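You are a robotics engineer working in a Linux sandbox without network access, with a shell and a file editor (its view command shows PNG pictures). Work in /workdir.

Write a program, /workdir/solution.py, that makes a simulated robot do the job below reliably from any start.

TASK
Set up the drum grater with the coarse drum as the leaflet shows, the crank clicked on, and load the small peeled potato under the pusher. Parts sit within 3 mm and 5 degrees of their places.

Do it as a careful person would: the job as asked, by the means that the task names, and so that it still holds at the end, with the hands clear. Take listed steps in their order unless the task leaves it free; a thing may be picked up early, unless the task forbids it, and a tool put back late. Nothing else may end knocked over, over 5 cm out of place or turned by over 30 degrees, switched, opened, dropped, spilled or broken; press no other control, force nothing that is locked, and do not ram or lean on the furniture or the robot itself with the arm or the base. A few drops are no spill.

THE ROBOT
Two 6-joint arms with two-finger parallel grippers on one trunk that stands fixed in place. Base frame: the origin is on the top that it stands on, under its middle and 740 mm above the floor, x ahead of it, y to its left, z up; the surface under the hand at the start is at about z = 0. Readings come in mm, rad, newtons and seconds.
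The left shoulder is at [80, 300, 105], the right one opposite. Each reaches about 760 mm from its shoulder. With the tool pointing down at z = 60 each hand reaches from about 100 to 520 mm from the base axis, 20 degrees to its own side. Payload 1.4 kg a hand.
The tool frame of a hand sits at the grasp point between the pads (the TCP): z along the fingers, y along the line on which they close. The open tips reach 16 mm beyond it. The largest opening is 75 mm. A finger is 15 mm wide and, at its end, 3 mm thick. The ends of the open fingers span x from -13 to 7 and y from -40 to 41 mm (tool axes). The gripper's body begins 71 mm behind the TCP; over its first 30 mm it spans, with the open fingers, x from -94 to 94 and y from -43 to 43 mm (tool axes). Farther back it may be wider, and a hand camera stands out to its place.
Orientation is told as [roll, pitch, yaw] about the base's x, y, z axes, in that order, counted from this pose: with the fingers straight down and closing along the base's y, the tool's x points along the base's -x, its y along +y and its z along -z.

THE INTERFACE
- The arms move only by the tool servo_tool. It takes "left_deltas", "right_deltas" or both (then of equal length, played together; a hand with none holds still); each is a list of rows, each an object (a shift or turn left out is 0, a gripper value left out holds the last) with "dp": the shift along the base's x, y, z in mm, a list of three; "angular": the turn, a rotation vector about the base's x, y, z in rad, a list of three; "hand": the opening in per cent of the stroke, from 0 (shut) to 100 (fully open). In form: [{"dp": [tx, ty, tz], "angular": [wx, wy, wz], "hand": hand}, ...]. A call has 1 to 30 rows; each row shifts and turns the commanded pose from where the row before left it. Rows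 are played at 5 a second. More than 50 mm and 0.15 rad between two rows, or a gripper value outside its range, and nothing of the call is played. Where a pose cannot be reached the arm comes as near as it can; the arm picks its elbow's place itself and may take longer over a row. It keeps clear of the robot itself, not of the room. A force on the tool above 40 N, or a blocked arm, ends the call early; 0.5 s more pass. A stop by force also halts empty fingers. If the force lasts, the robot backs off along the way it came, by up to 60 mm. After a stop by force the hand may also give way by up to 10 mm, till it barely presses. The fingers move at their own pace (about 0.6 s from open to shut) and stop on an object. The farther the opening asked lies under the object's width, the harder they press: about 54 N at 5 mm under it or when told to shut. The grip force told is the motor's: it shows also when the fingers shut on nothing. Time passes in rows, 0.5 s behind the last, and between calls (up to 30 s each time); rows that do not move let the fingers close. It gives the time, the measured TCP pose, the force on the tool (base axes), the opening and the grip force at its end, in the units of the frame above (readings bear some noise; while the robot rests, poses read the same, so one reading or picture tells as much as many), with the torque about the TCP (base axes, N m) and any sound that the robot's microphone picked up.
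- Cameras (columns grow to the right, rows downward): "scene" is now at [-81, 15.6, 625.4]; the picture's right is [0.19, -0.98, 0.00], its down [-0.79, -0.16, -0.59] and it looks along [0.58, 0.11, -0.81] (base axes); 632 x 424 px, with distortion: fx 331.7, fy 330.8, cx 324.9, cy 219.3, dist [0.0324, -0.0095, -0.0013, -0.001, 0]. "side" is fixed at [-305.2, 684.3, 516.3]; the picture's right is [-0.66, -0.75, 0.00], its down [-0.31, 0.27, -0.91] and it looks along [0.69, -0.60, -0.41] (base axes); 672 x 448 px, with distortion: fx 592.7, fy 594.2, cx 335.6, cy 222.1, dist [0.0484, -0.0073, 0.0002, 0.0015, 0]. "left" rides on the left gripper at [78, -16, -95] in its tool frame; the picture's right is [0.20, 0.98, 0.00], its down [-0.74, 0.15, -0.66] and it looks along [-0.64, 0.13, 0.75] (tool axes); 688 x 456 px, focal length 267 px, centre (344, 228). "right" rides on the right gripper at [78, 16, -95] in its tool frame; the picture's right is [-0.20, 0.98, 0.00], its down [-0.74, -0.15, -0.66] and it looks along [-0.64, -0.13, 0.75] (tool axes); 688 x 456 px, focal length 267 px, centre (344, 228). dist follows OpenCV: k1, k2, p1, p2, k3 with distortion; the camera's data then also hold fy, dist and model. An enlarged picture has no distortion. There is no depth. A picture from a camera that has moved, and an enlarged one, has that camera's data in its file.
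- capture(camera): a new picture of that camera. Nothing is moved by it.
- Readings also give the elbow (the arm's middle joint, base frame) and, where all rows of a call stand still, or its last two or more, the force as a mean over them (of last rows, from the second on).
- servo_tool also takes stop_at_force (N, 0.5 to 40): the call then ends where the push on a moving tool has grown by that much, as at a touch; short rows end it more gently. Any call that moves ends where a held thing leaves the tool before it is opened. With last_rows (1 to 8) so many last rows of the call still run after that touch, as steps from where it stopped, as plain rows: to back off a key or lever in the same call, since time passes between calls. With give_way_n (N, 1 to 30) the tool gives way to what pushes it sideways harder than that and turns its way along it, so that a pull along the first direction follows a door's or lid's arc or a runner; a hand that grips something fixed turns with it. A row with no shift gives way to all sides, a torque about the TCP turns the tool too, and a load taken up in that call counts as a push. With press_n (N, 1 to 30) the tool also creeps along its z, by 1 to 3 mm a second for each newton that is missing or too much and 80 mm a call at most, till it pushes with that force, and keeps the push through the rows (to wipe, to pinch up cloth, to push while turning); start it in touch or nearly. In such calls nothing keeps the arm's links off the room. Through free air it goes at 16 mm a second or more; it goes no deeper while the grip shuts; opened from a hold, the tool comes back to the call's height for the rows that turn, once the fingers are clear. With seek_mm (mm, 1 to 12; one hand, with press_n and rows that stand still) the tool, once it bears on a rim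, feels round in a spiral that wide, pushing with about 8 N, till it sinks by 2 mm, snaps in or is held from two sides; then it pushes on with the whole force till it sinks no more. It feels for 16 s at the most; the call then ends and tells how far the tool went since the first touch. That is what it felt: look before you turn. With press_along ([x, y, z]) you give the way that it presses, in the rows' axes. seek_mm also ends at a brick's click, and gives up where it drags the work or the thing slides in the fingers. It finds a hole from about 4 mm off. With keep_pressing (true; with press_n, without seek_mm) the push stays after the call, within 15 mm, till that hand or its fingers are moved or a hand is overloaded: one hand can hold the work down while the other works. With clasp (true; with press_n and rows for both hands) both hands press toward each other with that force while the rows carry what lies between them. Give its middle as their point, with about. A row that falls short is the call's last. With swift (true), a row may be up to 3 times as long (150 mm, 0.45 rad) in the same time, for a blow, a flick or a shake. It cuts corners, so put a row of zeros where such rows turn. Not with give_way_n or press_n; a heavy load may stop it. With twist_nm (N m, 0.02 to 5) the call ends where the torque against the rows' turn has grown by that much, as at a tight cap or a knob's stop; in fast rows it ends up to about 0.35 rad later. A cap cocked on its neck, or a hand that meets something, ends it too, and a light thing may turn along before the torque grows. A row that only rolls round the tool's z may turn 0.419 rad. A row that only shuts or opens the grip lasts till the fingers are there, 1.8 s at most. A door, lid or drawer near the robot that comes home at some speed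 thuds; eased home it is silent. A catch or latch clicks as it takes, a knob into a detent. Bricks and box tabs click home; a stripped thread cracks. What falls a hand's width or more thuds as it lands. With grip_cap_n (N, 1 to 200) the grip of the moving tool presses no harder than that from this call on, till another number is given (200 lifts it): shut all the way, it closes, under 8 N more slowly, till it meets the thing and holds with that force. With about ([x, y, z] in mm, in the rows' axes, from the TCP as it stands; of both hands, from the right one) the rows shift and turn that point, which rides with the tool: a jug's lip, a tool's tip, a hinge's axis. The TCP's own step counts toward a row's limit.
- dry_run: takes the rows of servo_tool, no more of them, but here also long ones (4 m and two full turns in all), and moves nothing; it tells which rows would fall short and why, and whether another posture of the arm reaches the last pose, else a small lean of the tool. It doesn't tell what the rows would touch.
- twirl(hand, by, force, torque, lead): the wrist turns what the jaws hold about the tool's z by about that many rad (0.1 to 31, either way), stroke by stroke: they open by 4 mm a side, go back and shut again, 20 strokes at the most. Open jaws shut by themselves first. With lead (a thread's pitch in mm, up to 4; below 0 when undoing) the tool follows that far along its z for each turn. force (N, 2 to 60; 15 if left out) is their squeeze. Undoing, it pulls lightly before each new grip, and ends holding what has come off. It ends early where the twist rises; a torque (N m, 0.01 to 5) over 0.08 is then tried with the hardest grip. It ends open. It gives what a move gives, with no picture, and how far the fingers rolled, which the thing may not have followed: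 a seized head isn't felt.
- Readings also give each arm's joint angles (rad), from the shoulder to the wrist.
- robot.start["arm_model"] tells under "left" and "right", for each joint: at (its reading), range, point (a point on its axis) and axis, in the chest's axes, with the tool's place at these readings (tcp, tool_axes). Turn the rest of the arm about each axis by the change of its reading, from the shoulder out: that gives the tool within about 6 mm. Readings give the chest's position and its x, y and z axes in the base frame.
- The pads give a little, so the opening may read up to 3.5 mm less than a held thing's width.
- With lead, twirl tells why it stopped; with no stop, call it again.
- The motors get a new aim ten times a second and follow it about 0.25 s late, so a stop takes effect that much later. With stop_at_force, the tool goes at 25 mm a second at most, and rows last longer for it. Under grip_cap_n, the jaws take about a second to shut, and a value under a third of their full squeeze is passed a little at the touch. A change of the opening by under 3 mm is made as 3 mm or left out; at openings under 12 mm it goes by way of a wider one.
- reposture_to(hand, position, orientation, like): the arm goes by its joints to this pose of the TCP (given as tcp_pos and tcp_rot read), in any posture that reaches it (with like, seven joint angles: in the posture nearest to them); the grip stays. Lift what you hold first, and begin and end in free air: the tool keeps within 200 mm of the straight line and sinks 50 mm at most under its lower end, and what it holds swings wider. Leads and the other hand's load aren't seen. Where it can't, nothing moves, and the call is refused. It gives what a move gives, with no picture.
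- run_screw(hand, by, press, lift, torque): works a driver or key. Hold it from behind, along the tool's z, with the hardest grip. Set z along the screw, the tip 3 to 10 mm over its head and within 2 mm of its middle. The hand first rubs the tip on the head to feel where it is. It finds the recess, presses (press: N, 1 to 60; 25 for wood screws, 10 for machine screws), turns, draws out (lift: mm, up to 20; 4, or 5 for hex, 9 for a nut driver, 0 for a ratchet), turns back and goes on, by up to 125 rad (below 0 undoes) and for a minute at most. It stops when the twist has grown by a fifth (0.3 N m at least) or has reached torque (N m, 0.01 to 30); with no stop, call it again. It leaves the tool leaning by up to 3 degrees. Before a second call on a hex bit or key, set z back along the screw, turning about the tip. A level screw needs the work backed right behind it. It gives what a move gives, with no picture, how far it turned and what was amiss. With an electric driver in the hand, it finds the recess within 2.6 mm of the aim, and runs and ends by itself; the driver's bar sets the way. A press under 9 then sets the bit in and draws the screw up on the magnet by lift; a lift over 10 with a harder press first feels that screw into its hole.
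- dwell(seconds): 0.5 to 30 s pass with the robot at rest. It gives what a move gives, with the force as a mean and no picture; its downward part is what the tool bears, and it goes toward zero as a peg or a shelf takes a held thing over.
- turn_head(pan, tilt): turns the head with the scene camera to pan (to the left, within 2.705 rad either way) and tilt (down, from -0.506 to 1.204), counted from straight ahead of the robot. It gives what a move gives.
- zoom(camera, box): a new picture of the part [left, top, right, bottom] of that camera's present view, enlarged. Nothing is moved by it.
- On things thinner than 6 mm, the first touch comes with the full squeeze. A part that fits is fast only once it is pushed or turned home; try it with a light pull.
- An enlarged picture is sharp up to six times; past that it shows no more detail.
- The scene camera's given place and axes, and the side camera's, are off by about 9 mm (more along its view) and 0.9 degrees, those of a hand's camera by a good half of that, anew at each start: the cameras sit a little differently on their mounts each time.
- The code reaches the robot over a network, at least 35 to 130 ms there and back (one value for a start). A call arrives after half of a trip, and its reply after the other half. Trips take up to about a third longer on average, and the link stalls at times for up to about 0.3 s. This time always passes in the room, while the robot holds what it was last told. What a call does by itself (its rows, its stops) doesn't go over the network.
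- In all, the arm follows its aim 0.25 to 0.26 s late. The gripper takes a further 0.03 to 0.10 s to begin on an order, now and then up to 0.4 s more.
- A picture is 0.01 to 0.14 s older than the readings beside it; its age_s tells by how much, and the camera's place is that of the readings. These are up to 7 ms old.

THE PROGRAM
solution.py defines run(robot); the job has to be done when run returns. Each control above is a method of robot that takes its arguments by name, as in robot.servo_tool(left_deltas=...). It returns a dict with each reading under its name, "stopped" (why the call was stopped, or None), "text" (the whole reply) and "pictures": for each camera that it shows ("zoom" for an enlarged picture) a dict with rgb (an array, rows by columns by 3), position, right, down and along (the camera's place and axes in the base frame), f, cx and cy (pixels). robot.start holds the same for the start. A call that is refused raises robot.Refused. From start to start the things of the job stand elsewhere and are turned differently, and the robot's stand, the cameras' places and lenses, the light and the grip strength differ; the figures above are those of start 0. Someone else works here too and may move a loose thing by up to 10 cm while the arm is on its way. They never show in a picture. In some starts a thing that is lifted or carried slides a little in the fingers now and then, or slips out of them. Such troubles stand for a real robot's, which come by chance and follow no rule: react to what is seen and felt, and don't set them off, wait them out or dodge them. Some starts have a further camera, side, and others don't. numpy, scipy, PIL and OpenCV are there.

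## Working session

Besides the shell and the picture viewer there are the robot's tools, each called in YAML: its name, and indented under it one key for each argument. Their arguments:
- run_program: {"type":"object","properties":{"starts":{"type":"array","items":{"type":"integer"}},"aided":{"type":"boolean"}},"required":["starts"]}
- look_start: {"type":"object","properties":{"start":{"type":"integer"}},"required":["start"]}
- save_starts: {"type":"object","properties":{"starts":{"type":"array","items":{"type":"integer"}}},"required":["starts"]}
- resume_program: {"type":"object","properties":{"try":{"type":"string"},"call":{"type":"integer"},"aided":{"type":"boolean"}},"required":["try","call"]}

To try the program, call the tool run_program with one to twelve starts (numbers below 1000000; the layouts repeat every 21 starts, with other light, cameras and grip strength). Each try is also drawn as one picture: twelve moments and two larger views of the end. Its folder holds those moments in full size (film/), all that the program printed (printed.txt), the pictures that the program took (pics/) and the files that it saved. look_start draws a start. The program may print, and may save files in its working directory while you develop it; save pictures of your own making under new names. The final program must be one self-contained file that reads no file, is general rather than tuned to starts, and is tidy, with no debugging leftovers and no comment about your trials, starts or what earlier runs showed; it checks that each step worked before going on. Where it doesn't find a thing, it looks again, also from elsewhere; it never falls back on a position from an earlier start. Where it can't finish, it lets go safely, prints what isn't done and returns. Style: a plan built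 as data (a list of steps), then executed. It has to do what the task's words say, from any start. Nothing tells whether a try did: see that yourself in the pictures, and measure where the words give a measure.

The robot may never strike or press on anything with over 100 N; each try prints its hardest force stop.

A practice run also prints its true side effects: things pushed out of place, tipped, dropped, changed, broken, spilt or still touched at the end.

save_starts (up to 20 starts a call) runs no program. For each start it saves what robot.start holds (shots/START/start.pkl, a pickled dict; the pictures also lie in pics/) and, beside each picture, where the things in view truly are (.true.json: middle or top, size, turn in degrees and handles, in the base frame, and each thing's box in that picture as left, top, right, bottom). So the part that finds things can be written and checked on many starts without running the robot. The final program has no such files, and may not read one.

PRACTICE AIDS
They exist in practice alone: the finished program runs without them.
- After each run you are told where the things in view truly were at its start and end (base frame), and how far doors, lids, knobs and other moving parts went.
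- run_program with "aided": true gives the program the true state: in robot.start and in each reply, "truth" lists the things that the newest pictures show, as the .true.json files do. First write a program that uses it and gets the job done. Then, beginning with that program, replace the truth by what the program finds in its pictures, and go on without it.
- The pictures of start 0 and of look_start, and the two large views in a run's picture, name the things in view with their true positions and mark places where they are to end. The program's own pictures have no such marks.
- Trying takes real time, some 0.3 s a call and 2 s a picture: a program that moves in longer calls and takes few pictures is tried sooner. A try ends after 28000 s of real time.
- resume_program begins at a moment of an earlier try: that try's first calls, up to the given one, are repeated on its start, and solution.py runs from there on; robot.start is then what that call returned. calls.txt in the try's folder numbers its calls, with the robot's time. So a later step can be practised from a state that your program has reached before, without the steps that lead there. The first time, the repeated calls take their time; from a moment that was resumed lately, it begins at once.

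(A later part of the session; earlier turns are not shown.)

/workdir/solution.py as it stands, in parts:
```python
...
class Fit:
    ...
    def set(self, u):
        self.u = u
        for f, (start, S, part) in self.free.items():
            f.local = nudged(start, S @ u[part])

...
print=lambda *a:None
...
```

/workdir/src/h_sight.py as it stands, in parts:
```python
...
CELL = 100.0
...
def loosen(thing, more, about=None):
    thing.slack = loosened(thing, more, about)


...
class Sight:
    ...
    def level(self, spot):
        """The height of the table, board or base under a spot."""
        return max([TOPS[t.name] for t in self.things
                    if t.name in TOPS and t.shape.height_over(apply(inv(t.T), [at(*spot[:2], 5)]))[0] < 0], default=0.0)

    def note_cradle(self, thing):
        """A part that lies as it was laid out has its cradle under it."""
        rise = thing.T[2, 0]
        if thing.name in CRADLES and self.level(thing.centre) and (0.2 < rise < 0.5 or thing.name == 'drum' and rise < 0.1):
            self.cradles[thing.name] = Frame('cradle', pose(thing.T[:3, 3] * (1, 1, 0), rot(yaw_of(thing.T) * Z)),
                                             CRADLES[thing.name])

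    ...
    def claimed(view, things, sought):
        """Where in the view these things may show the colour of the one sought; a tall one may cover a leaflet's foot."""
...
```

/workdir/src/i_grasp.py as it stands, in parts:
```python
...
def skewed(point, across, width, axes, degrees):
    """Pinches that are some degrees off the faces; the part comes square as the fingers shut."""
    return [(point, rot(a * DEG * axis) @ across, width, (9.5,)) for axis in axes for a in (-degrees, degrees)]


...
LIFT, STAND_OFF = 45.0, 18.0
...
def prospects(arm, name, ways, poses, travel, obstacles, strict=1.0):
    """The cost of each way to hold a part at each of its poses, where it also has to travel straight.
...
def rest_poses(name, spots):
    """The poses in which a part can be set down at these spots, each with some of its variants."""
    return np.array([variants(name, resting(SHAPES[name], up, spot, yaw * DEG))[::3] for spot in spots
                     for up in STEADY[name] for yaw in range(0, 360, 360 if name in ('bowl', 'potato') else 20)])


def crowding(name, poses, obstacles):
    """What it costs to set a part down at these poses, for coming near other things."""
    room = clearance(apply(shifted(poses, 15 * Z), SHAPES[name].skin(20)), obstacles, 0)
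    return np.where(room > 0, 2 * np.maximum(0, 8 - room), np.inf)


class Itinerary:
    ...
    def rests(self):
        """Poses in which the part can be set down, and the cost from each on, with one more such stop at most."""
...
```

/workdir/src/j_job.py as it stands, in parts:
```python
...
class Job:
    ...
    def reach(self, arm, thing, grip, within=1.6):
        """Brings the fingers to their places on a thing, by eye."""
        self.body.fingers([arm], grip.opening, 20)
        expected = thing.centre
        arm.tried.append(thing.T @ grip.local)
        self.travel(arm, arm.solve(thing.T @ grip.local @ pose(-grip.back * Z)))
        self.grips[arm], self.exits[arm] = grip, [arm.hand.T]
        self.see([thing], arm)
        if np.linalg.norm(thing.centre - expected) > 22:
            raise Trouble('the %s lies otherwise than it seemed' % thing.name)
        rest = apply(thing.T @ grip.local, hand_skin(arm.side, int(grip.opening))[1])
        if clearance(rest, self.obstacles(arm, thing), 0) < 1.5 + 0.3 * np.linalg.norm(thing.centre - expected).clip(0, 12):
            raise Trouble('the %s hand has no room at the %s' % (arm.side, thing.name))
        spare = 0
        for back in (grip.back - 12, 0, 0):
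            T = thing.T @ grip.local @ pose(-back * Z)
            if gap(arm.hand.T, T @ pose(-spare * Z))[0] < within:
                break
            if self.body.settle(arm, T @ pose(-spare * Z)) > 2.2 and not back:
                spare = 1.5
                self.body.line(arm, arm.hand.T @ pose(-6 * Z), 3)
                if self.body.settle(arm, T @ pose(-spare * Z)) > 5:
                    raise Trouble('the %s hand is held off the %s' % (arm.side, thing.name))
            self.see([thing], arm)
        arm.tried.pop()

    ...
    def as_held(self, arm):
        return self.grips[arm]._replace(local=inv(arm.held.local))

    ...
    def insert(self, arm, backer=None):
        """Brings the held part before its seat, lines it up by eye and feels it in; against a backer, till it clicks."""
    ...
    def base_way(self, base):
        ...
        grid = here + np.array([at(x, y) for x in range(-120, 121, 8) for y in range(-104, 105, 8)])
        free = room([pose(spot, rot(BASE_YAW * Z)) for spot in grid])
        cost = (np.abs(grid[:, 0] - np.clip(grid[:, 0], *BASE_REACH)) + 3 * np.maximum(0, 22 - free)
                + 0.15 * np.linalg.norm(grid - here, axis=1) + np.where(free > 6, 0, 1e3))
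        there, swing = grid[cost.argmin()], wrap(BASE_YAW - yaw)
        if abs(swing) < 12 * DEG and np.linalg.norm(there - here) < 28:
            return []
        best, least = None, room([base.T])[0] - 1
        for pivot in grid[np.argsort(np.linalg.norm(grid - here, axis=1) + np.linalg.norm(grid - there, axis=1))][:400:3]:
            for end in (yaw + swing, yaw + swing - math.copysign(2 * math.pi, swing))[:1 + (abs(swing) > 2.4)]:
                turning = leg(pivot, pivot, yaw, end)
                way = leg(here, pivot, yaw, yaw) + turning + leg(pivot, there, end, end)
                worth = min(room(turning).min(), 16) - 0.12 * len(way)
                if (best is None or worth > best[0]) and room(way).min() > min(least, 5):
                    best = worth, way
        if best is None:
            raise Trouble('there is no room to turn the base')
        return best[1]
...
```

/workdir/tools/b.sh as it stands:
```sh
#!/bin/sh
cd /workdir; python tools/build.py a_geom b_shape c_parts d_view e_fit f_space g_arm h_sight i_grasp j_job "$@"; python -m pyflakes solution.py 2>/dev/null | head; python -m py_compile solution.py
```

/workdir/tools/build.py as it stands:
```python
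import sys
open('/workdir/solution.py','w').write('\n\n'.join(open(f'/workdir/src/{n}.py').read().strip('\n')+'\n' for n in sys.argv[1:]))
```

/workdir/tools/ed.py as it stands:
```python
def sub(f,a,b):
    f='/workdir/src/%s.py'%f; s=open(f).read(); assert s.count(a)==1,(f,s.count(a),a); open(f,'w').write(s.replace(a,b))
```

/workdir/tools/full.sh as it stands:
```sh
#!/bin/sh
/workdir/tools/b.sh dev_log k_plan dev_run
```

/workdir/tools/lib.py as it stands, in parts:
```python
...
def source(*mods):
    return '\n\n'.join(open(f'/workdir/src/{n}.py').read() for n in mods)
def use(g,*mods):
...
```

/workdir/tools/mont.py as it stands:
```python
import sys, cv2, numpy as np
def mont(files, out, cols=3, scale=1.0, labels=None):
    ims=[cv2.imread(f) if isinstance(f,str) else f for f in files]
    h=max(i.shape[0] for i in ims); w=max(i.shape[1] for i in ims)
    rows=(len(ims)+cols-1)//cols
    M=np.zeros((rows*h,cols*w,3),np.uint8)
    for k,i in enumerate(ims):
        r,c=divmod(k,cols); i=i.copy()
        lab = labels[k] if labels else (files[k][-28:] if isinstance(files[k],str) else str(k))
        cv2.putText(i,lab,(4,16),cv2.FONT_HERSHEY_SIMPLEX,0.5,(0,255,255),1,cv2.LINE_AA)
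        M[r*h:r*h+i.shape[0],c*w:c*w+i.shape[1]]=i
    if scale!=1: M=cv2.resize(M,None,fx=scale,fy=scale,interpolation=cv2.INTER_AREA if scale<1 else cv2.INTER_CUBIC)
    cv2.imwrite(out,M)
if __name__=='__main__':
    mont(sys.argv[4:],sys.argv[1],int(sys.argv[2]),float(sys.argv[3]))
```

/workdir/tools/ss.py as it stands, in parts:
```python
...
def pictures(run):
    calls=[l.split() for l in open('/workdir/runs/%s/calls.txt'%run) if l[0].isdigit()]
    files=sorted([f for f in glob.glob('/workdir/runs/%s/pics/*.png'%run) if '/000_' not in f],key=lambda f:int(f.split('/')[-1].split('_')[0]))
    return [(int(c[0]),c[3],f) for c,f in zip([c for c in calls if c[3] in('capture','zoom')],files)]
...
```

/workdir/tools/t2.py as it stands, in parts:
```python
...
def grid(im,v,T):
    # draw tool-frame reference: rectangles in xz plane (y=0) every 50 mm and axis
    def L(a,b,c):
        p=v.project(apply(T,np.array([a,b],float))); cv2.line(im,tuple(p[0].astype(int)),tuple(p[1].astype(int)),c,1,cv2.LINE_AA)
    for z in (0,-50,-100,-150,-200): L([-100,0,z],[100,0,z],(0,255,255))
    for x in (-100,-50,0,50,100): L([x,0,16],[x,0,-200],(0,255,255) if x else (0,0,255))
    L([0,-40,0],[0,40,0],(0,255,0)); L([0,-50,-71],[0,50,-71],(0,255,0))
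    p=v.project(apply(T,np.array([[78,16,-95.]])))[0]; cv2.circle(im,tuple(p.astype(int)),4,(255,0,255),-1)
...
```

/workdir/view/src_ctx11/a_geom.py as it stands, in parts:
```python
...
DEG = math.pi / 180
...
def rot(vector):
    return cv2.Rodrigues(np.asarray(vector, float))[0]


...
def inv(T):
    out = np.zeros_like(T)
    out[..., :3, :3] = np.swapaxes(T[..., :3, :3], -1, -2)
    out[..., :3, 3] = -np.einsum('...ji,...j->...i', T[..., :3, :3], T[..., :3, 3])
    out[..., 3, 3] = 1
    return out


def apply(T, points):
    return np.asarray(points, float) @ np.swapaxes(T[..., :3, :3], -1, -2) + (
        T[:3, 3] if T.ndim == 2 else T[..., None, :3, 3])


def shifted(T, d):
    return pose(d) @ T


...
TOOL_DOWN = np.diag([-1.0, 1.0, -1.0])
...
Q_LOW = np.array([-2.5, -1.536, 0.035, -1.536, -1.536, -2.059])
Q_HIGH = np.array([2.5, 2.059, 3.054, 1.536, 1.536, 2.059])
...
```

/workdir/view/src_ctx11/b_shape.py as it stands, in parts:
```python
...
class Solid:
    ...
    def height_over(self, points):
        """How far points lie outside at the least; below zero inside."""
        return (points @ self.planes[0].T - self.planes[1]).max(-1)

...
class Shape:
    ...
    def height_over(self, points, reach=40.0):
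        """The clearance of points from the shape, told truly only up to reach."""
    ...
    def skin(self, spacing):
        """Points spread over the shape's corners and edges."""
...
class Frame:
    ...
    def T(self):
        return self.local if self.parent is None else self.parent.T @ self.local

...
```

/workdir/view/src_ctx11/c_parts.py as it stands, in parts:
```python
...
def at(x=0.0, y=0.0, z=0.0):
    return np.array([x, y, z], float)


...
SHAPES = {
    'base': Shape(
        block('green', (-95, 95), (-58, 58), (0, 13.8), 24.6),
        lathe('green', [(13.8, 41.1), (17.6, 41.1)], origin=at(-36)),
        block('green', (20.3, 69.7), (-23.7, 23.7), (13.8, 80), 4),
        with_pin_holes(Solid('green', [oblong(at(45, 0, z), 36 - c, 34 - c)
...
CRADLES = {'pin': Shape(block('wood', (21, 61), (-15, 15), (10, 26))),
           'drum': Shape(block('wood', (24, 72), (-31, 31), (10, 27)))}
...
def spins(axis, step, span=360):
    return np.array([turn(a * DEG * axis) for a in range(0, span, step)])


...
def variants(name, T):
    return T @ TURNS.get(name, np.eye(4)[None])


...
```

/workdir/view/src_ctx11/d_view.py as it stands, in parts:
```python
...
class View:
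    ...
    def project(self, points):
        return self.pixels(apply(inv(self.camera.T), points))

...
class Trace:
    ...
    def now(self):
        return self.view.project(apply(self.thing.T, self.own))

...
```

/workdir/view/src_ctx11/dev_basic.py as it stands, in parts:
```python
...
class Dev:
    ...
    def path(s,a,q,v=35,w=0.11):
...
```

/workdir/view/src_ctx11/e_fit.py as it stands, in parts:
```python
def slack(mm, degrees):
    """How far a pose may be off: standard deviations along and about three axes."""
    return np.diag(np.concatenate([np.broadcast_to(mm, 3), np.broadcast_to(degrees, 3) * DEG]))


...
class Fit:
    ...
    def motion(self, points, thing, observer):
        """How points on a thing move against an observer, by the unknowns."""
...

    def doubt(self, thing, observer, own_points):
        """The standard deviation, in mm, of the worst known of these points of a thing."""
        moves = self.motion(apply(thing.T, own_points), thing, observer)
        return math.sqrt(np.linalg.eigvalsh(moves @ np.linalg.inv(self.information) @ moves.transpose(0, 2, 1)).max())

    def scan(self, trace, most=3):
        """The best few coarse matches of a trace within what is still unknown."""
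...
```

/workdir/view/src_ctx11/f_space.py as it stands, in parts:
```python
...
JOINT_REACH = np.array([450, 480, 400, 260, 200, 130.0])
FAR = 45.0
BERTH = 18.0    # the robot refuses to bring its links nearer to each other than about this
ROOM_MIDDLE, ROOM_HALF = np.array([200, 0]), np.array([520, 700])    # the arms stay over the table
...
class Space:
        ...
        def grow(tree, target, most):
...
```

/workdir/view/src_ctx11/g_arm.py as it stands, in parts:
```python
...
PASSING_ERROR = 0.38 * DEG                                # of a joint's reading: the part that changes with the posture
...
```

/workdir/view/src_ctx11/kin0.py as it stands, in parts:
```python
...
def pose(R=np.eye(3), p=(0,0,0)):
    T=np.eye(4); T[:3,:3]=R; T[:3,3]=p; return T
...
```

```bash
cd /workdir; python - <<'E'
import sys; sys.path.insert(0,'tools')
from ed import sub
sub('i_grasp',"shifted(poses, 15 * Z), SHAPES[name].skin(20))","shifted(poses, 12 * Z), SHAPES[name].skin(20))")
sub('i_grasp',"next(iter(self.obstacles.values())))","set.intersection(*map(set, self.obstacles.values())))")
sub('j_job','''        hanging = [pose(spot + corners[:, 2].max() * Z, rot(yaw * DEG * Z) @ TOOL_DOWN) @ thing.local
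                   for spot in spots for yaw in range(0, 360, 30)]
        steady = rest_poses(thing.name, spots).reshape(-1, 4, 4)
        for poses in (*(variants(thing.name, T) for T in self.origins), steady, np.array(hanging)):
            cost = prospects(arm, thing.name, [self.as_held(arm)], poses, LIFT * Z, self.obstacles(arm), 0.2)[:, 0]
            cost += crowding(thing.name, poses, self.obstacles(arm))
''','''        hanging = np.array([pose(spot + corners[:, 2].max() * Z, rot(yaw * DEG * Z) @ TOOL_DOWN) @ thing.local
                            for spot in spots for yaw in range(0, 360, 30)])
        steady, obstacles = rest_poses(thing.name, spots).reshape(-1, 4, 4), self.obstacles(arm)
        choices = [(variants(thing.name, T), 0) for T in self.origins]
        for poses, price in choices + [(poses, crowding(thing.name, poses, obstacles)) for poses in (steady, hanging)]:
            cost = price + prospects(arm, thing.name, [self.as_held(arm)], poses, LIFT * Z, obstacles, 0.2)[:, 0]
''')
E
cd tools; OMP_NUM_THREADS=1 python ss.py bowl:034_start0:61 bowl:034_start8:34 bowl:034_start8:36 pusher:033_start55:$(ls ../runs/033_start55/ | grep survey | tail -1 | cut -c2-4) 2>&1 | tail; cat t36.py
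```

```text
bowl:034_start0:61 scene was [  33. -533.   53.] now False 18s
bowl:034_start8:34 scene was [ 72. 519.  50.] now (array([408.,  44.,  62.]), array([ 0.54, -0.53, -0.65]), np.float64(0.51)) 21s
bowl:034_start8:36 scene was [ 21. 522.  50.] now (array([408.,  44.,  62.]), array([ 0.51, -0.55, -0.66]), np.float64(0.5)) 20s
pusher:033_start55:131 scene was [ 496. -221.   36.] now (array([ 491., -220.,   40.]), array([ 0.02, -0.92,  0.39]), np.float64(0.59)) 14s
# first surveys again, from scratch for the parts; then a second instance of each (false finds)
from ss import *
for run in sys.argv[1:]:
    S,view=setup(run,1); old={t.name:t for t in S.things if t.name in PARTS}; S.things=[t for t in S.things if t.name in FLAT]; out=[]; t0=time.time()
    for name in PARTS:
        th=Frame(name,shape=SHAPES[name]); ok=S.search(th,view)
        if ok: S.ground(th)
        if ok and name in old:
            d=np.linalg.norm(th.centre-old[name].centre); a=np.degrees(np.arccos(np.clip(max((variants(name,th.T)[:,:3,:3]*old[name].T[:3,:3]).sum((1,2))/2-0.5),-1,1)))
            out.append('%s%d'%(name[:3],100*th.support)+('(!%.0fmm %.0fdeg)'%(d,a) if d>4 or a>10 and name!='potato' else ''))
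        else: out.append('%s:%s/%s'%(name[:3],ok,name in old))
    t1=time.time(); out.append('| FP')
    for name in ('drum','pusher','potato','crank','pin','bowl'):
        th=Frame(name,shape=SHAPES[name])
        if S.search(th,view): S.things.remove(th); out.append('%s%d%s'%(name[:3],100*th.support,np.round(th.centre).astype(int).tolist()))
    print(run,*out,'%.0fs %.0fs'%(t1-t0,time.time()-t1),flush=True)
```

```bash
cd /workdir; cat src/a_geom.py src/d_view.py; sed -n 1,36p src/b_shape.py; sed -n 57,123p src/b_shape.py; sed -n 145,152p src/b_shape.py; sed -n 176,210p src/b_shape.py
```

```text
import collections
import functools
import itertools
import math
import re

import cv2
import numpy as np
from scipy.spatial.distance import cdist
from scipy.spatial.transform import Rotation

# ----------------------------------------------------------------------------
# Poses: 4 x 4 matrices, millimetres and radians
# ----------------------------------------------------------------------------

X, Y, Z = np.eye(3)
DEG = math.pi / 180


def unit(v):
    v = np.asarray(v, float)
    return v / np.maximum(np.linalg.norm(v, axis=-1, keepdims=True), 1e-12)


def rot(vector):
    return cv2.Rodrigues(np.asarray(vector, float))[0]


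def rotvec(R):
    return Rotation.from_matrix(R).as_rotvec()


def pose(p=(0, 0, 0), R=np.eye(3)):
    T = np.eye(4)
    T[:3, :3], T[:3, 3] = R, p
    return T


def turn(vector, about=(0, 0, 0)):
    R = rot(vector)
    return pose(about - R @ np.asarray(about, float), R)


def frame(p, z, y):
    """The pose at p whose z axis is z and whose y axis lies nearest to y."""
    z = unit(z)
    x = unit(np.cross(y, z))
    return pose(p, np.column_stack([x, np.cross(z, x), z]))


def inv(T):
    out = np.zeros_like(T)
    out[..., :3, :3] = np.swapaxes(T[..., :3, :3], -1, -2)
    out[..., :3, 3] = -np.einsum('...ji,...j->...i', T[..., :3, :3], T[..., :3, 3])
    out[..., 3, 3] = 1
    return out


def apply(T, points):
    return np.asarray(points, float) @ np.swapaxes(T[..., :3, :3], -1, -2) + (
        T[:3, 3] if T.ndim == 2 else T[..., None, :3, 3])


def shifted(T, d):
    return pose(d) @ T


def nudged(T, step):
    """T shifted by step[:3] and turned by step[3:] about its own origin."""
    return pose(T[:3, 3] + step[:3], rot(step[3:]) @ T[:3, :3])


def step_to(A, B):
    return np.concatenate([B[:3, 3] - A[:3, 3], rotvec(B[:3, :3] @ A[:3, :3].T)])


def gap(A, B):
    step = step_to(A, B)
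    return np.linalg.norm(step[:3]), np.linalg.norm(step[3:])


def wrap(angle):
    return (angle + math.pi) % (2 * math.pi) - math.pi


def yaw_of(T):
    return math.atan2(T[1, 0], T[0, 0])


# ----------------------------------------------------------------------------
# Arm kinematics
# ----------------------------------------------------------------------------

SIDE = {'left': 1.0, 'right': -1.0}
OTHER = {'left': 'right', 'right': 'left'}
TOOL_DOWN = np.diag([-1.0, 1.0, -1.0])
UPPER_ARM, FOREARM, FOREARM_BEND, WRIST = 264.0, 252.24, 0.24017, 74.04
TOOL_AHEAD, TOOL_ASIDE = 166.3, 44.0
Q_LOW = np.array([-2.5, -1.536, 0.035, -1.536, -1.536, -2.059])
Q_HIGH = np.array([2.5, 2.059, 3.054, 1.536, 1.536, 2.059])
NEAREST = 60.0    # any nearer to its column's axis, the wrist leaves the first joint ill defined


def column(side):
    return np.array([60.0, 300 * SIDE[side], 105.0])


def chain(side, q):
    """Points (shoulder, elbow, wrist, wrist end), joint axes and tool pose."""
    q = np.asarray(q, float)
    angle = [q[..., i, None] for i in range(6)]
    out = np.cos(angle[0]) * X + np.sin(angle[0]) * Y
    across = np.cos(angle[0]) * Y - np.sin(angle[0]) * X

    def leaning(a):
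        return np.sin(a) * out + np.cos(a) * Z

    pitch = angle[1] + angle[2] + angle[3]
    shoulder = column(side) + 20 * out
    elbow = shoulder + UPPER_ARM * leaning(angle[1])
    wrist = elbow + FOREARM * leaning(angle[1] + angle[2] - FOREARM_BEND)
    end = wrist + WRIST * leaning(pitch)
    z = np.cos(angle[4]) * leaning(pitch) + np.sin(angle[4]) * across
    x0 = leaning(pitch + math.pi / 2)
    x = np.cos(angle[5]) * x0 + np.sin(angle[5]) * np.cross(z, x0)
    T = np.zeros(q.shape[:-1] + (4, 4))
    T[..., :3, :] = np.stack([x, np.cross(z, x), z, end + TOOL_AHEAD * z + TOOL_ASIDE * x], -1)
    T[..., 3, 3] = 1
    return (shoulder, elbow, wrist, end), (Z + 0 * z, across, across, across, -x0, z), T


def forward(side, q):
    return chain(side, q)[2]


def jacobian(side, q):
    (shoulder, elbow, wrist, end), axes, T = chain(side, q)
    pivots = (column(side), shoulder, elbow, wrist, end, end)
    return np.array([np.concatenate([np.cross(a, T[:3, 3] - p), a]) for a, p in zip(axes, pivots)]).T


def inverse(side, T):
    """Joint angles for tool poses, and how far inside their ranges they lie."""
    x, z = T[..., :3, 0], T[..., :3, 2]
    end = T[..., :3, 3] - TOOL_AHEAD * z - TOOL_ASIDE * x - column(side)
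    q1 = np.arctan2(end[..., 1], end[..., 0])
    c, s = np.cos(q1), np.sin(q1)
    pitch = np.arctan2(z[..., 0] * c + z[..., 1] * s, z[..., 2])
    q5 = np.arcsin(np.clip(z[..., 1] * c - z[..., 0] * s, -1, 1))
    r = np.hypot(end[..., 0], end[..., 1]) - 20 - WRIST * np.sin(pitch)
    h = end[..., 2] - WRIST * np.cos(pitch)
    cos_elbow = (r * r + h * h - UPPER_ARM ** 2 - FOREARM ** 2) / (2 * UPPER_ARM * FOREARM)
    bend = np.arccos(np.clip(cos_elbow, -1, 1))
    q2 = np.arctan2(r, h) - np.arctan2(FOREARM * np.sin(bend), UPPER_ARM + FOREARM * np.cos(bend))
    q3 = bend + FOREARM_BEND
    x0 = np.stack([np.cos(pitch) * c, np.cos(pitch) * s, -np.sin(pitch)], -1)
    q6 = np.arctan2((x * np.cross(z, x0)).sum(-1), (x * x0).sum(-1))
    q = np.stack([q1, q2, q3, wrap(pitch - q2 - q3), q5, q6], -1)
    room = np.minimum(q - Q_LOW, Q_HIGH - q).min(-1)
    folding = (np.hypot(end[..., 0], end[..., 1]) - NEAREST) / 200
    return q, np.minimum.reduce([room, bend - 0.3, 1.4 - np.abs(q5), folding])


def read_pose(reply, side):
    R = Rotation.from_euler('xyz', reply[side + '_tcp_rot']).as_matrix() @ TOOL_DOWN
    return pose(reply[side + '_tcp_pos'], R)
# ----------------------------------------------------------------------------
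# Pictures, and fitting shapes to them
# ----------------------------------------------------------------------------

DIRECTIONS = 8


def ramp(value, low, high):
    return np.clip((value - low) / (high - low), 0, 1)


def camera_pose(picture):
    return frame(picture['position'], picture['along'], picture['down'])


def sample(image, points):
    points = points.astype(np.float32).reshape(len(points), -1, 2)
    return cv2.remap(image, points, None, cv2.INTER_LINEAR)


def in_strips(function, *images):
    """Works on pictures a few rows at a time, to spare memory; the function gives a list of layers."""
    strips = zip(*(np.array_split(image, 8) for image in images))
    return [np.vstack(layer) for layer in zip(*(function(*strip) for strip in strips))]


class View:
    """A picture without distortion, tied to the frame of its camera."""

    def __init__(self, camera, picture, white=None):
        rgb = np.asarray(picture['rgb'])
        self.camera, self.f = camera, float(picture['f'])
        self.middle = np.array([picture['cx'], picture['cy']], float) - 0.5
        self.size = np.array(rgb.shape[1::-1])
        if 'dist' in picture:
            K = np.array([[self.f, 0, self.middle[0]], [0, self.f, self.middle[1]], [0, 0, 1]])
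            lens = K * [[1, 1, 1], [1, picture['fy'] / self.f, 1], [1, 1, 1]]
            maps = cv2.initUndistortRectifyMap(lens, np.asarray(picture['dist'], float), None, K,
                                               tuple(self.size), cv2.CV_32FC1)
            rgb = cv2.remap(rgb, *maps, cv2.INTER_CUBIC, borderMode=cv2.BORDER_REPLICATE)
        self.rgb = rgb
        smooth = cv2.GaussianBlur(rgb.astype(np.float32), (0, 0), 0.7)
        self.white = self.find_white(smooth) if white is None else white
        self.colours = in_strips(lambda strip: self.classify(strip / self.white), smooth)
        level = 110 * np.log(smooth + 60)
        self.slopes = [cv2.Scharr(level, cv2.CV_32F, *d, scale=1 / 32) for d in ((1, 0), (0, 1))]
        self.maps = {}

    @staticmethod
    def find_white(rgb):
        """The colour cast, from the pale surfaces in the picture."""
        flat = rgb[::4, ::4].reshape(-1, 3)
        top, low = flat.max(1), flat.min(1)
        pale = flat[(low > 0.7 * top) & (top > 90) & (top < 248)]
        cast = np.median(pale / pale.mean(1, keepdims=True), 0) if len(pale) > 200 else np.ones(3)
        return cast.astype(np.float32)

    @staticmethod
    def classify(rgb):
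        """For each of COLOURS, how well each pixel matches it, from 0 to 1."""
        r, g, b = cv2.split(rgb + 6)
        top = np.maximum(np.maximum(r, g), b)
        tint = 1 - np.minimum(np.minimum(r, g), b) / top
        green = ramp(g / r, 1.06, 1.2) * ramp(g / b, 0.98, 1.08)
        red = ramp(r / g, 1.45, 1.9) * ramp(b / g, 0.66, 0.8)
        cream = ramp(tint, 0.36, 0.24) * ramp(top, 45, 75) * (1 - green)
        yellow = ramp(b / g, 0.5, 0.38) * ramp(g / r, 0.66, 0.74)
        black = ramp(top, 125, 90) * ramp(tint, 0.36, 0.24) * (1 - green)
        wood = ramp(r / g, 1.15, 1.25) * ramp(b / g, 0.88, 0.78) * (1 - yellow)
        potato = ramp(b / g, 0.86, 0.76) * ramp(g / r, 0.82, 0.88) * ramp(g / r, 1.12, 1.04) * (1 - yellow)
        return [green, red, cream, 1 - np.maximum(green, red), yellow, black, wood, potato]

    def pixels(self, local):
        return self.middle + self.f * local[..., :2] / np.maximum(local[..., 2:], 1.0)

    def project(self, points):
        return self.pixels(apply(inv(self.camera.T), points))

    def inside(self, pixels, border=3):
        return ((pixels >= border) & (pixels < self.size - 1 - border)).all(-1)

    def rays(self, pixels):
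        local = np.concatenate([(pixels - self.middle) / self.f, np.ones(pixels.shape[:-1] + (1,))], -1)
        return local @ self.camera.T[:3, :3].T

    def on_level(self, pixels, z):
        """Where the rays through these pixels come down to the height z."""
        eye, rays = self.camera.T[:3, 3], self.rays(np.asarray(pixels, float))
        return eye + rays * (z - eye[2]) / np.minimum(rays[..., 2:], -1e-3)

    @staticmethod
    def sharpness(gx, gy, nx, ny):
        """The picture's slope across a line, less its slope along the line."""
        across = np.sqrt(((gx * nx + gy * ny) ** 2).sum(-1))
        return across, np.maximum(across - 1.5 * np.sqrt(((gy * nx - gx * ny) ** 2).sum(-1)), 0)

    def search_maps(self, shrink):
        """Maps of edges by direction, then of colours, at a smaller size."""
        if shrink not in self.maps:
            size = tuple(-(-self.size // shrink))
            maps = []
            for a in np.arange(DIRECTIONS) * math.pi / DIRECTIONS:
                edge, = in_strips(lambda *g: self.sharpness(*g, math.cos(a), math.sin(a))[1:], *self.slopes)
                edge = cv2.dilate(edge * edge / (edge * edge + 9), np.ones((shrink | 1,) * 2, np.uint8))
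                edge = cv2.resize(edge, size, interpolation=cv2.INTER_AREA)
                maps.append(cv2.GaussianBlur(edge, (0, 0), 0.7) - 0.5 * cv2.GaussianBlur(edge, (0, 0), 4))
            self.maps[shrink] = maps + [cv2.resize(c, size, interpolation=cv2.INTER_AREA) if shrink > 1 else c
                                        for c in self.colours]
        return self.maps[shrink]


class Trace:
    """The points on a thing's lines that a view should show."""

    def __init__(self, view, thing, others=(), count=400, border=3):
        shape, T = thing.shape, thing.T
        eye = view.camera.T[:3, 3]
        own_eye = apply(inv(T), eye)
        edge, t, outline = shape.lines(own_eye, count)
        own = shape.on_edges(edge, t)
        to_camera = inv(view.camera.T) @ T
        local = apply(to_camera, own)
        keep = np.flatnonzero((local[:, 2] > 15) & view.inside(view.pixels(local), border))
        keep = keep[~shape.hides(own_eye, own[keep])]
        self.unhidden = len(keep)
        keep = keep[~hidden_by([o for o in others if o is not thing], eye, apply(T, own[keep]))]
        self.view, self.thing, self.share = view, thing, len(keep) / count
        self.edge, self.t, self.outline, self.own = edge[keep], t[keep], outline[keep], own[keep]
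        self.colour = shape.colours[self.edge]
        a, b, n1, n2 = shape.edges[self.edge].transpose(1, 0, 2)
        local = local[keep]
        self.pixels = view.pixels(local)
        along = unit(view.pixels(local + 0.1 * unit(b - a) @ to_camera[:3, :3].T) - self.pixels)
        outward = view.pixels(local + 0.1 * (n1 + n2) @ to_camera[:3, :3].T) - self.pixels
        normal = along[:, ::-1] * [1, -1]
        self.normal = normal * np.where((normal * outward).sum(1) < 0, -1, 1)[:, None]
        self.scale = view.f / local[:, 2]

    def __len__(self):
        return len(self.edge)

    def now(self):
        return self.view.project(apply(self.thing.T, self.own))

    def colour_at(self, pixels):
        out = np.zeros(pixels.shape[:-1], np.float32)
        for c in np.unique(self.colour):
            mine = self.colour == c
            out[mine] = sample(self.view.colours[c], pixels[mine]).reshape(out[mine].shape)
        return out

    def find_edges(self, reach, most=4):
        """Looks along the normals for edges: their offsets, and how good they are."""
        steps = np.arange(-reach - 1, reach + 2)
        line = self.pixels[:, None] + steps[:, None] * self.normal[:, None]
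        aside = self.normal[:, None, ::-1] * [1.5, -1.5]
        gx, gy = (sum(sample(s, line + k * aside) for k in (-1, 0, 1)) / 3 for s in self.view.slopes)
        slope, clean = self.view.sharpness(gx, gy, self.normal[:, :1, None], self.normal[:, 1:, None])
        inner = self.colour_at(line - 2.2 * self.normal[:, None])
        outer = self.colour_at(line + 2.2 * self.normal[:, None])
        match = np.where(self.outline[:, None], inner, np.maximum(inner, outer))
        good = clean ** 2 / (clean ** 2 + 4) * (0.25 + 0.75 * match)
        before, here, after = slope[:, :-2], slope[:, 1:-1], slope[:, 2:]
        good = np.where((here > before) & (here >= after), good[:, 1:-1], 0)
        place = steps[1:-1] + 0.5 * (after - before) / np.maximum(2 * here - before - after, 1e-6)
        best = np.argsort(-good, 1)[:, :most]
        self.good = np.take_along_axis(good, best, 1)
        self.offsets = np.where(self.good > 0, np.take_along_axis(place, best, 1), 1e3)

    def weigh(self, moved, spread):
        """For points moved along their normals: how far off their edges lie, and how surely."""
        miss = self.offsets - moved[..., None]
        w = self.good * np.exp(-0.5 * (miss / spread) ** 2)
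        total = w.sum(-1)
        return (w * miss).sum(-1) / (total + 1e-9), total / (total + 0.15)
# ----------------------------------------------------------------------------
# Shapes: unions of convex solids, with the lines that show in a picture
# ----------------------------------------------------------------------------

COLOURS = ('green', 'red', 'cream', 'steel', 'yellow', 'black', 'wood', 'potato')


class Solid:
    """A convex body lofted through rings of corners that run anticlockwise."""

    def __init__(self, colour, rings, lines=True, shown=slice(None)):
        rings = np.asarray(rings, float)
        after = np.roll(rings, -1, 1)
        axis = unit(np.cross(rings[0], after[0]).sum(0))
        walls = unit(np.cross(after[1:] - rings[:-1], rings[1:] - after[:-1]))
        caps = np.broadcast_to(axis, rings[:1].shape)
        faces = np.concatenate([-caps, walls, caps])
        normals = np.concatenate([walls.reshape(-1, 3), [-axis, axis]])
        self.colour = COLOURS.index(colour)
        self.corners = rings.reshape(-1, 3)
        self.planes = normals, (self.corners @ normals.T).max(0)
        self.centre = (self.corners.min(0) + self.corners.max(0)) / 2
        self.half = self.corners.max(0) - self.centre
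        self.radius = np.linalg.norm(self.corners - self.centre, axis=1).max()
        self.wires = np.concatenate([np.stack(ends, -2).reshape(-1, 2, 3)
                                     for ends in ((rings, after), (rings[:-1], rings[1:]))])
        around = np.stack([rings, after, faces[:-1], faces[1:]], -2)[shown].reshape(-1, 4, 3)
        along = np.stack([rings[:-1], rings[1:], np.roll(walls, 1, 1), walls], -2).reshape(-1, 4, 3)
        self.edges = np.concatenate([around, along])[:None if lines else 0]

    def mark(self, ring, normal):
        """Adds the outline of an opening in the face with this normal."""
        normal = np.broadcast_to(normal, ring.shape)
        self.edges = np.concatenate([self.edges, np.stack([ring, np.roll(ring, -1, 0), normal, normal], 1)])
        return self

def oblong(centre, length, width, radius=0.0):
    """A level rectangle, with round corners if radius is given."""
    points = []
    for k, (i, j) in enumerate([(1, 1), (-1, 1), (-1, -1), (1, -1)]):
        for a in (k + np.linspace(0, 1, 6 if radius else 1)) * math.pi / 2:
            points.append([i * (length / 2 - radius) + radius * math.cos(a),
                           j * (width / 2 - radius) + radius * math.sin(a), 0])
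    return np.array(points) + centre


def lathe(colour, profile, axis=Z, origin=(0, 0, 0), corners=40, lines=True):
    """A round body from (place along the axis, radius) pairs."""
    return Solid(colour, [circle(origin + h * axis, r, axis, corners) for h, r in profile], lines)


def block(colour, x, y, z, radius=0.0, lines=True):
    """A box from its spans along x, y and z."""
    middle = np.array([sum(x) / 2, sum(y) / 2, 0])
    return Solid(colour, [oblong(middle + h * Z, x[1] - x[0], y[1] - y[0], radius) for h in z], lines)


class Shape:
    """A rigid thing made of solids."""

    def __init__(self, *solids):
        self.solids = solids
        self.corners = np.concatenate([s.corners for s in solids])
        self.centre = (self.corners.min(0) + self.corners.max(0)) / 2
        self.half = self.corners.max(0) - self.centre
        self.radius = np.linalg.norm(self.corners - self.centre, axis=1).max()
        self.edges = np.concatenate([s.edges for s in solids])
        self.colours = np.concatenate([np.full(len(s.edges), s.colour) for s in solids])
        bend = (self.edges[:, 2] * self.edges[:, 3]).sum(1)
        self.crisp = (bend < math.cos(28 * DEG)) | (self.edges[:, 2] == self.edges[:, 3]).all(1)

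    def lines(self, eye, count):
        """Evenly spread points on the lines that face the eye.

        Gives their edges, their places along these, and whether they are on an outline.
        """
        a, b, n1, n2 = self.edges.transpose(1, 0, 2)
        sight = unit(eye - a)
        f1, f2 = (n1 * sight).sum(1), (n2 * sight).sum(1)
        outline = (f1 > 0) != (f2 > 0)
        shown = np.flatnonzero(outline | self.crisp & (np.minimum(f1, f2) > 0.05))
        length = np.linalg.norm(np.cross(b[shown] - a[shown], sight[shown]), axis=1) + 1e-9
        ends = np.cumsum(length)
        at = (np.arange(count) + 0.5) / count * ends[-1]
        k = np.searchsorted(ends, at)
        return shown[k], 1 - (ends[k] - at) / length[k], outline[shown[k]]

    def on_edges(self, edge, t):
        return self.edges[edge, 0] + t[:, None] * (self.edges[edge, 1] - self.edges[edge, 0])

    def hides(self, eye, points):
        rays = points - eye
        length = np.linalg.norm(rays, axis=1)
        hidden = np.zeros(len(points), bool)
        for solid in self.solids:
            to = solid.centre - eye
            ahead = rays @ to / length
            near = np.flatnonzero(~hidden & (to @ to - ahead ** 2 < solid.radius ** 2)
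                                  & (ahead - solid.radius < length))
            if len(near) and (to @ to > (solid.radius + 12) ** 2 or solid.height_over(eye) > 12):
                hidden[near] = solid.blocks(eye, rays[near])
        return hidden

class Bowl(Shape):
    """A round shape that is open at the top, so that a finger can reach in."""

    def __init__(self, colour, profile):
        super().__init__(lathe(colour, profile))
        corners = np.array([(0, 0), *profile], float)
        self.wall = np.concatenate([np.linspace(a, b, 16) for a, b in zip(corners, corners[1:])])

class Frame:
    """A pose that is counted from a parent frame, or from the robot's base."""

    def __init__(self, name, T=np.eye(4), shape=None, parent=None):
        self.name, self.local, self.shape, self.parent = name, T, shape, parent
        self.slack, self.support = np.zeros((6, 6)), 0.0

    @property
    def T(self):
        return self.local if self.parent is None else self.parent.T @ self.local

    @property
    def centre(self):
        return apply(self.T, self.shape.centre)

    def lineage(self):
        return [self] + (self.parent.lineage() if self.parent else [])

    def attach(self, parent, T=None):
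        """Hangs the frame on another parent, staying where it is or going to T."""
        T = self.T if T is None else T
        self.parent, self.local = parent, T if parent is None else inv(parent.T) @ T


def hidden_by(things, eye, points):
    hidden = np.zeros(len(points), bool)
    for thing in things:
        back = inv(thing.T)
        open_ = np.flatnonzero(~hidden)
        hidden[open_] = thing.shape.hides(apply(back, eye), apply(back, points[open_]))
    return hidden
```

```bash
cd /workdir; cat > tools/final.py <<'E'
import re,collections,py_compile
mods='a_geom b_shape c_parts d_view e_fit f_space g_arm h_sight i_grasp j_job k_plan'.split()
text='\n\n'.join(open(f'/workdir/src/{n}.py').read().strip('\n')+'\n' for n in mods)
text='\n'.join(l for l in text.split('\n') if not l.endswith('# DEV'))
open('/workdir/solution.py','w').write(text)
py_compile.compile('/workdir/solution.py',doraise=True)
code=re.sub(r'""".*?"""','',text,flags=re.S); code=re.sub(r'#.*','',code)
words=collections.Counter(re.findall(r'[A-Za-z_]\w*',code))
print('once:',[w for w in set(re.findall(r'(?:def|class) (\w+)',code))|set(re.findall(r'^([A-Z_]+)\b',code,flags=re.M))|set(re.findall(r'self\.(\w+)',code)) if words[w]==1])
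print('LOG' in text, len(text.split('\n')),'lines')
for n in mods:
    for i,l in enumerate(open(f'/workdir/src/{n}.py').read().split('\n')):
        if len(l)>120 and not l.endswith('# DEV'): print(n,i+1,len(l),l.strip())
E
python tools/final.py; python -m pyflakes --version; python -m flake8 --version; python -m pycodestyle --version
```

```text
once: ['now', '__getitem__', '__len__', 'doubt']
False 2786 lines
c_parts 103 122 WEIGHTS = {'base': 0.0, 'bowl': 0.6, 'housing': 1.5, 'pin': 0.2, 'drum': 0.9, 'crank': 0.3, 'potato': 0.45, 'pusher': 0.6}
c_parts 126 122 TURNS = {'bowl': spins(Z, 15), 'pin': spins(X, 10), 'drum': spins(X, 10), 'pusher': spins(Z, 180), 'potato': spins(Z, 15)}
c_parts 152 122 """How far a part is from its seat along its way, and across it; the crank's hub tells the one, its knob the other."""
f_space 12 121 """The least clearance of each set of points from the table and the obstacles; the robot's body counts shy larger."""
f_space 83 121 target = np.clip(target, Q_LOW + (0.1, 0.6, 0.7, 0.1, 0.3, 0.1), Q_HIGH - (0.1, 0.3, 0.3, 0.1, 0.3, 0.1))
g_arm 51 123 own = np.concatenate([np.array([0.3, 0.6, 0.3, 0.3, 0.3, 0.3]) * DEG, [1.2] * 3, [0.5 * DEG] * 3, [PASSING_ERROR] * 6])
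g_arm 234 121 is_blocked = min(offs[-3:]) > 2 and (count >= 2 and np.ptp(offs[-3:]) < 0.8 or np.linalg.norm(arm.force) > 6)
h_sight 55 122 loosen(thing, slack(along * way + fresh * seat.play * (1 - way), fresh * 1.2 + way * along * (thing.name == 'crank')))
h_sight 90 134 return {'rgb': np.clip(total / weight[..., None], 0, 255).astype(np.uint8), 'f': size * whole.f, 'cx': middle[0], 'cy': middle[1]}
h_sight 127 124 if thing.name in CRADLES and self.level(thing.centre) and (0.2 < rise < 0.5 or thing.name == 'drum' and rise < 0.1):
h_sight 160 122 reach = np.ceil(np.abs(view.project(middle + 0.55 * CELL * np.array([X + Y, X - Y])) - pixel).max(0) / shrink)
h_sight 189 122 """Where in the view these things may show the colour of the one sought; a tall one may cover a leaflet's foot."""
h_sight 203 122 own, scale = self.claimed(view, [thing], thing.name), view.f / np.linalg.norm(thing.centre - view.camera.T[:3, 3])
h_sight 321 125 """Moves a loose part along the head's line of sight, on which it is least well known, till it rests on something."""
i_grasp 34 125 + [pinch for x, width in ((8, 21.5), (36, 11), (62, 11)) for a in (18, 36) for pinch in skewed(at(x), Y, width, [Z], a)],
i_grasp 46 122 PUSHES = {'pin': (at(), 0), 'drum': (at(), 49), 'crank': (at(24), 0), 'housing': (at(z=156), 47), 'pusher': (at(z=74), 0)}
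i_grasp 274 122 """The cost of the best way on for a held part, its kind, and the giver's posture and taker's grip or the pose."""
j_job 183 124 if clearance(rest, self.obstacles(arm, thing), 0) < 1.5 + 0.3 * np.linalg.norm(thing.centre - expected).clip(0, 12):
j_job 289 121 """A few places, far apart, where a thing can be set down: first those with room for it to lie, then to stand."""
j_job 350 121 """Brings the held part before its seat, lines it up by eye and feels it in; against a backer, till it clicks."""
j_job 447 123 return np.min([t.shape.height_over(apply(inv(t.T), points)) for t in others], 0).reshape(len(poses), -1).min(1)
j_job 451 123 return [pose(a + t * (b - a), rot((yaw_a + t * (yaw_b - yaw_a)) * Z)) for t in np.arange(1, count + 1) / count]
j_job 461 122 for pivot in grid[np.argsort(np.linalg.norm(grid - here, axis=1) + np.linalg.norm(grid - there, axis=1))][:400:3]:
python3.13: No module named pyflakes
python3.13: No module named flake8
python3.13: No module named pycodestyle
```

```bash
cd /workdir; python - <<'E'
import sys; sys.path.insert(0,'tools')
from ed import sub
sub('e_fit','''    def doubt(self, thing, observer, own_points):
        """The standard deviation, in mm, of the worst known of these points of a thing."""
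        moves = self.motion(apply(thing.T, own_points), thing, observer)
        return math.sqrt(np.linalg.eigvalsh(moves @ np.linalg.inv(self.information) @ moves.transpose(0, 2, 1)).max())

''','')
sub('d_view','''    def now(self):
        return self.view.project(apply(self.thing.T, self.own))

''','')
sub('c_parts',"""WEIGHTS = {'base': 0.0, 'bowl': 0.6, 'housing': 1.5, 'pin': 0.2, 'drum': 0.9, 'crank': 0.3, 'potato': 0.45, 'pusher': 0.6}
""","""# What a hand bears of each, in newtons.
WEIGHTS = {'base': 0.0, 'bowl': 0.6, 'housing': 1.5, 'pin': 0.2, 'drum': 0.9, 'crank': 0.3, 'potato': 0.45,
           'pusher': 0.6}
""")
sub('c_parts',"""'pusher': spins(Z, 180), 'potato': spins(Z, 15)}""","""'pusher': spins(Z, 180),
         'potato': spins(Z, 15)}""")
sub('c_parts',"""How far a part is from its seat along its way, and across it; the crank's hub tells the one, its knob the other.""","""How far a part is from its seat along its way and across it; for the crank, its hub and its knob tell.""")
sub('f_space',"""The least clearance of each set of points from the table and the obstacles; the robot's body counts shy larger.""","""The least clearance of each set of points from the table and the obstacles; the robot counts shy larger.""")
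sub('f_space',"""                target = np.clip(target, Q_LOW + (0.1, 0.6, 0.7, 0.1, 0.3, 0.1), Q_HIGH - (0.1, 0.3, 0.3, 0.1, 0.3, 0.1))
                new = grow(trees[n % 2], target, 260)
""","""                new = grow(trees[n % 2], np.clip(target, *EASY_RANGE), 260)
""")
sub('f_space',"""FAR = 45.0
""","""EASY_RANGE = Q_LOW + (0.1, 0.6, 0.7, 0.1, 0.3, 0.1), Q_HIGH - (0.1, 0.3, 0.3, 0.1, 0.3, 0.1)
FAR = 45.0      # clearances are told up to this
""")
sub('g_arm',"""    own = np.concatenate([np.array([0.3, 0.6, 0.3, 0.3, 0.3, 0.3]) * DEG, [1.2] * 3, [0.5 * DEG] * 3, [PASSING_ERROR] * 6])
""","""    joints = np.array([0.3, 0.6, 0.3, 0.3, 0.3, 0.3]) * DEG
    own = np.concatenate([joints, [1.2] * 3, [0.5 * DEG] * 3, [PASSING_ERROR] * 6])
""")
sub('g_arm',"""            is_blocked = min(offs[-3:]) > 2 and (count >= 2 and np.ptp(offs[-3:]) < 0.8 or np.linalg.norm(arm.force) > 6)
""","""            is_stuck = count >= 2 and np.ptp(offs[-3:]) < 0.8
            is_blocked = min(offs[-3:]) > 2 and (is_stuck or np.linalg.norm(arm.force) > 6)
""")
sub('h_sight',"""    loosen(thing, slack(along * way + fresh * seat.play * (1 - way), fresh * 1.2 + way * along * (thing.name == 'crank')))
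""","""    swing = way * along * (thing.name == 'crank')
    loosen(thing, slack(along * way + fresh * seat.play * (1 - way), fresh * 1.2 + swing))
""")
sub('h_sight',"""    return {'rgb': np.clip(total / weight[..., None], 0, 255).astype(np.uint8), 'f': size * whole.f, 'cx': middle[0], 'cy': middle[1]}
""","""    rgb = np.clip(total / weight[..., None], 0, 255).astype(np.uint8)
    return {'rgb': rgb, 'f': size * whole.f, 'cx': middle[0], 'cy': middle[1]}
""")
sub('h_sight',"""        rise = thing.T[2, 0]
        if thing.name in CRADLES and self.level(thing.centre) and (0.2 < rise < 0.5 or thing.name == 'drum' and rise < 0.1):
""","""        rise = thing.T[2, 0]
        is_laid_out = 0.2 < rise < 0.5 or thing.name == 'drum' and rise < 0.1
        if thing.name in CRADLES and self.level(thing.centre) and is_laid_out:
""")
sub('h_sight',"""            reach = np.ceil(np.abs(view.project(middle + 0.55 * CELL * np.array([X + Y, X - Y])) - pixel).max(0) / shrink)
            reach = reach.astype(int)
""","""            corners = view.project(middle + 0.55 * CELL * np.array([X + Y, X - Y]))
            reach = np.ceil(np.abs(corners - pixel).max(0) / shrink).astype(int)
""")
sub('h_sight',"""Where in the view these things may show the colour of the one sought; a tall one may cover a leaflet's foot.""","""Where these things may show the colour of the one sought; a tall one may cover a leaflet's foot.""")
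sub('h_sight',"""        own, scale = self.claimed(view, [thing], thing.name), view.f / np.linalg.norm(thing.centre - view.camera.T[:3, 3])
""","""        own = self.claimed(view, [thing], thing.name)
        scale = view.f / np.linalg.norm(thing.centre - view.camera.T[:3, 3])
""")
sub('h_sight',"""Moves a loose part along the head's line of sight, on which it is least well known, till it rests on something.""","""Moves a loose part along the head's line of sight, on which it is least well known, till it rests.""")
sub('i_grasp',"""    + [pinch for x, width in ((8, 21.5), (36, 11), (62, 11)) for a in (18, 36) for pinch in skewed(at(x), Y, width, [Z], a)],
""","""    + [pinch for x, width in ((8, 21.5), (36, 11), (62, 11)) for a in (18, 36)
       for pinch in skewed(at(x), Y, width, [Z], a)],
""")
sub('i_grasp',"""'housing': (at(z=156), 47), 'pusher': (at(z=74), 0)}""","""'housing': (at(z=156), 47),
          'pusher': (at(z=74), 0)}""")
sub('i_grasp',"""The cost of the best way on for a held part, its kind, and the giver's posture and taker's grip or the pose.""","""The cost and kind of the best way on for a held part, with the giver's posture and the grip, or the pose.""")
sub('j_job',"""        if np.linalg.norm(thing.centre - expected) > 22:
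""","""        surprise = np.linalg.norm(thing.centre - expected)
        if surprise > 22:
""")
sub('j_job',"1.5 + 0.3 * np.linalg.norm(thing.centre - expected).clip(0, 12):","1.5 + 0.3 * min(surprise, 12):")
sub('j_job',"A few places, far apart, where a thing can be set down: first those with room for it to lie, then to stand.","A few places, far apart, where a thing can be set down: first with room for it to lie, then to stand.")
sub('j_job',"Brings the held part before its seat, lines it up by eye and feels it in; against a backer, till it clicks.","Lines the held part up with its seat by eye, and feels it in; against a backer, till it clicks.")
sub('j_job',"""            return np.min([t.shape.height_over(apply(inv(t.T), points)) for t in others], 0).reshape(len(poses), -1).min(1)
""","""            heights = np.min([t.shape.height_over(apply(inv(t.T), points)) for t in others], 0)
            return heights.reshape(len(poses), -1).min(1)
""")
sub('j_job',"""            return [pose(a + t * (b - a), rot((yaw_a + t * (yaw_b - yaw_a)) * Z)) for t in np.arange(1, count + 1) / count]
""","""            return [pose(a + t * (b - a), rot((yaw_a + t * (yaw_b - yaw_a)) * Z))
                    for t in np.arange(1, count + 1) / count]
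""")
sub('j_job',"""        for pivot in grid[np.argsort(np.linalg.norm(grid - here, axis=1) + np.linalg.norm(grid - there, axis=1))][:400:3]:
""","""        for pivot in grid[np.argsort(cdist(grid, [here, there]).sum(1))][:400:3]:
""")
sub('a_geom',"import collections\n",'''"""Sets up the drum grater with the coarse drum, clicks the crank on, and loads the potato under the pusher.

Things are found by fitting their shapes to the edges in the pictures. The job is the list PLAN at the
end of this file: before each step the robot looks over the table, and takes the first step that is not done.
"""

import collections
''')
E
python tools/final.py; tools/full.sh
```

```text
once: ['__getitem__', '__len__']
False 2798 lines
```

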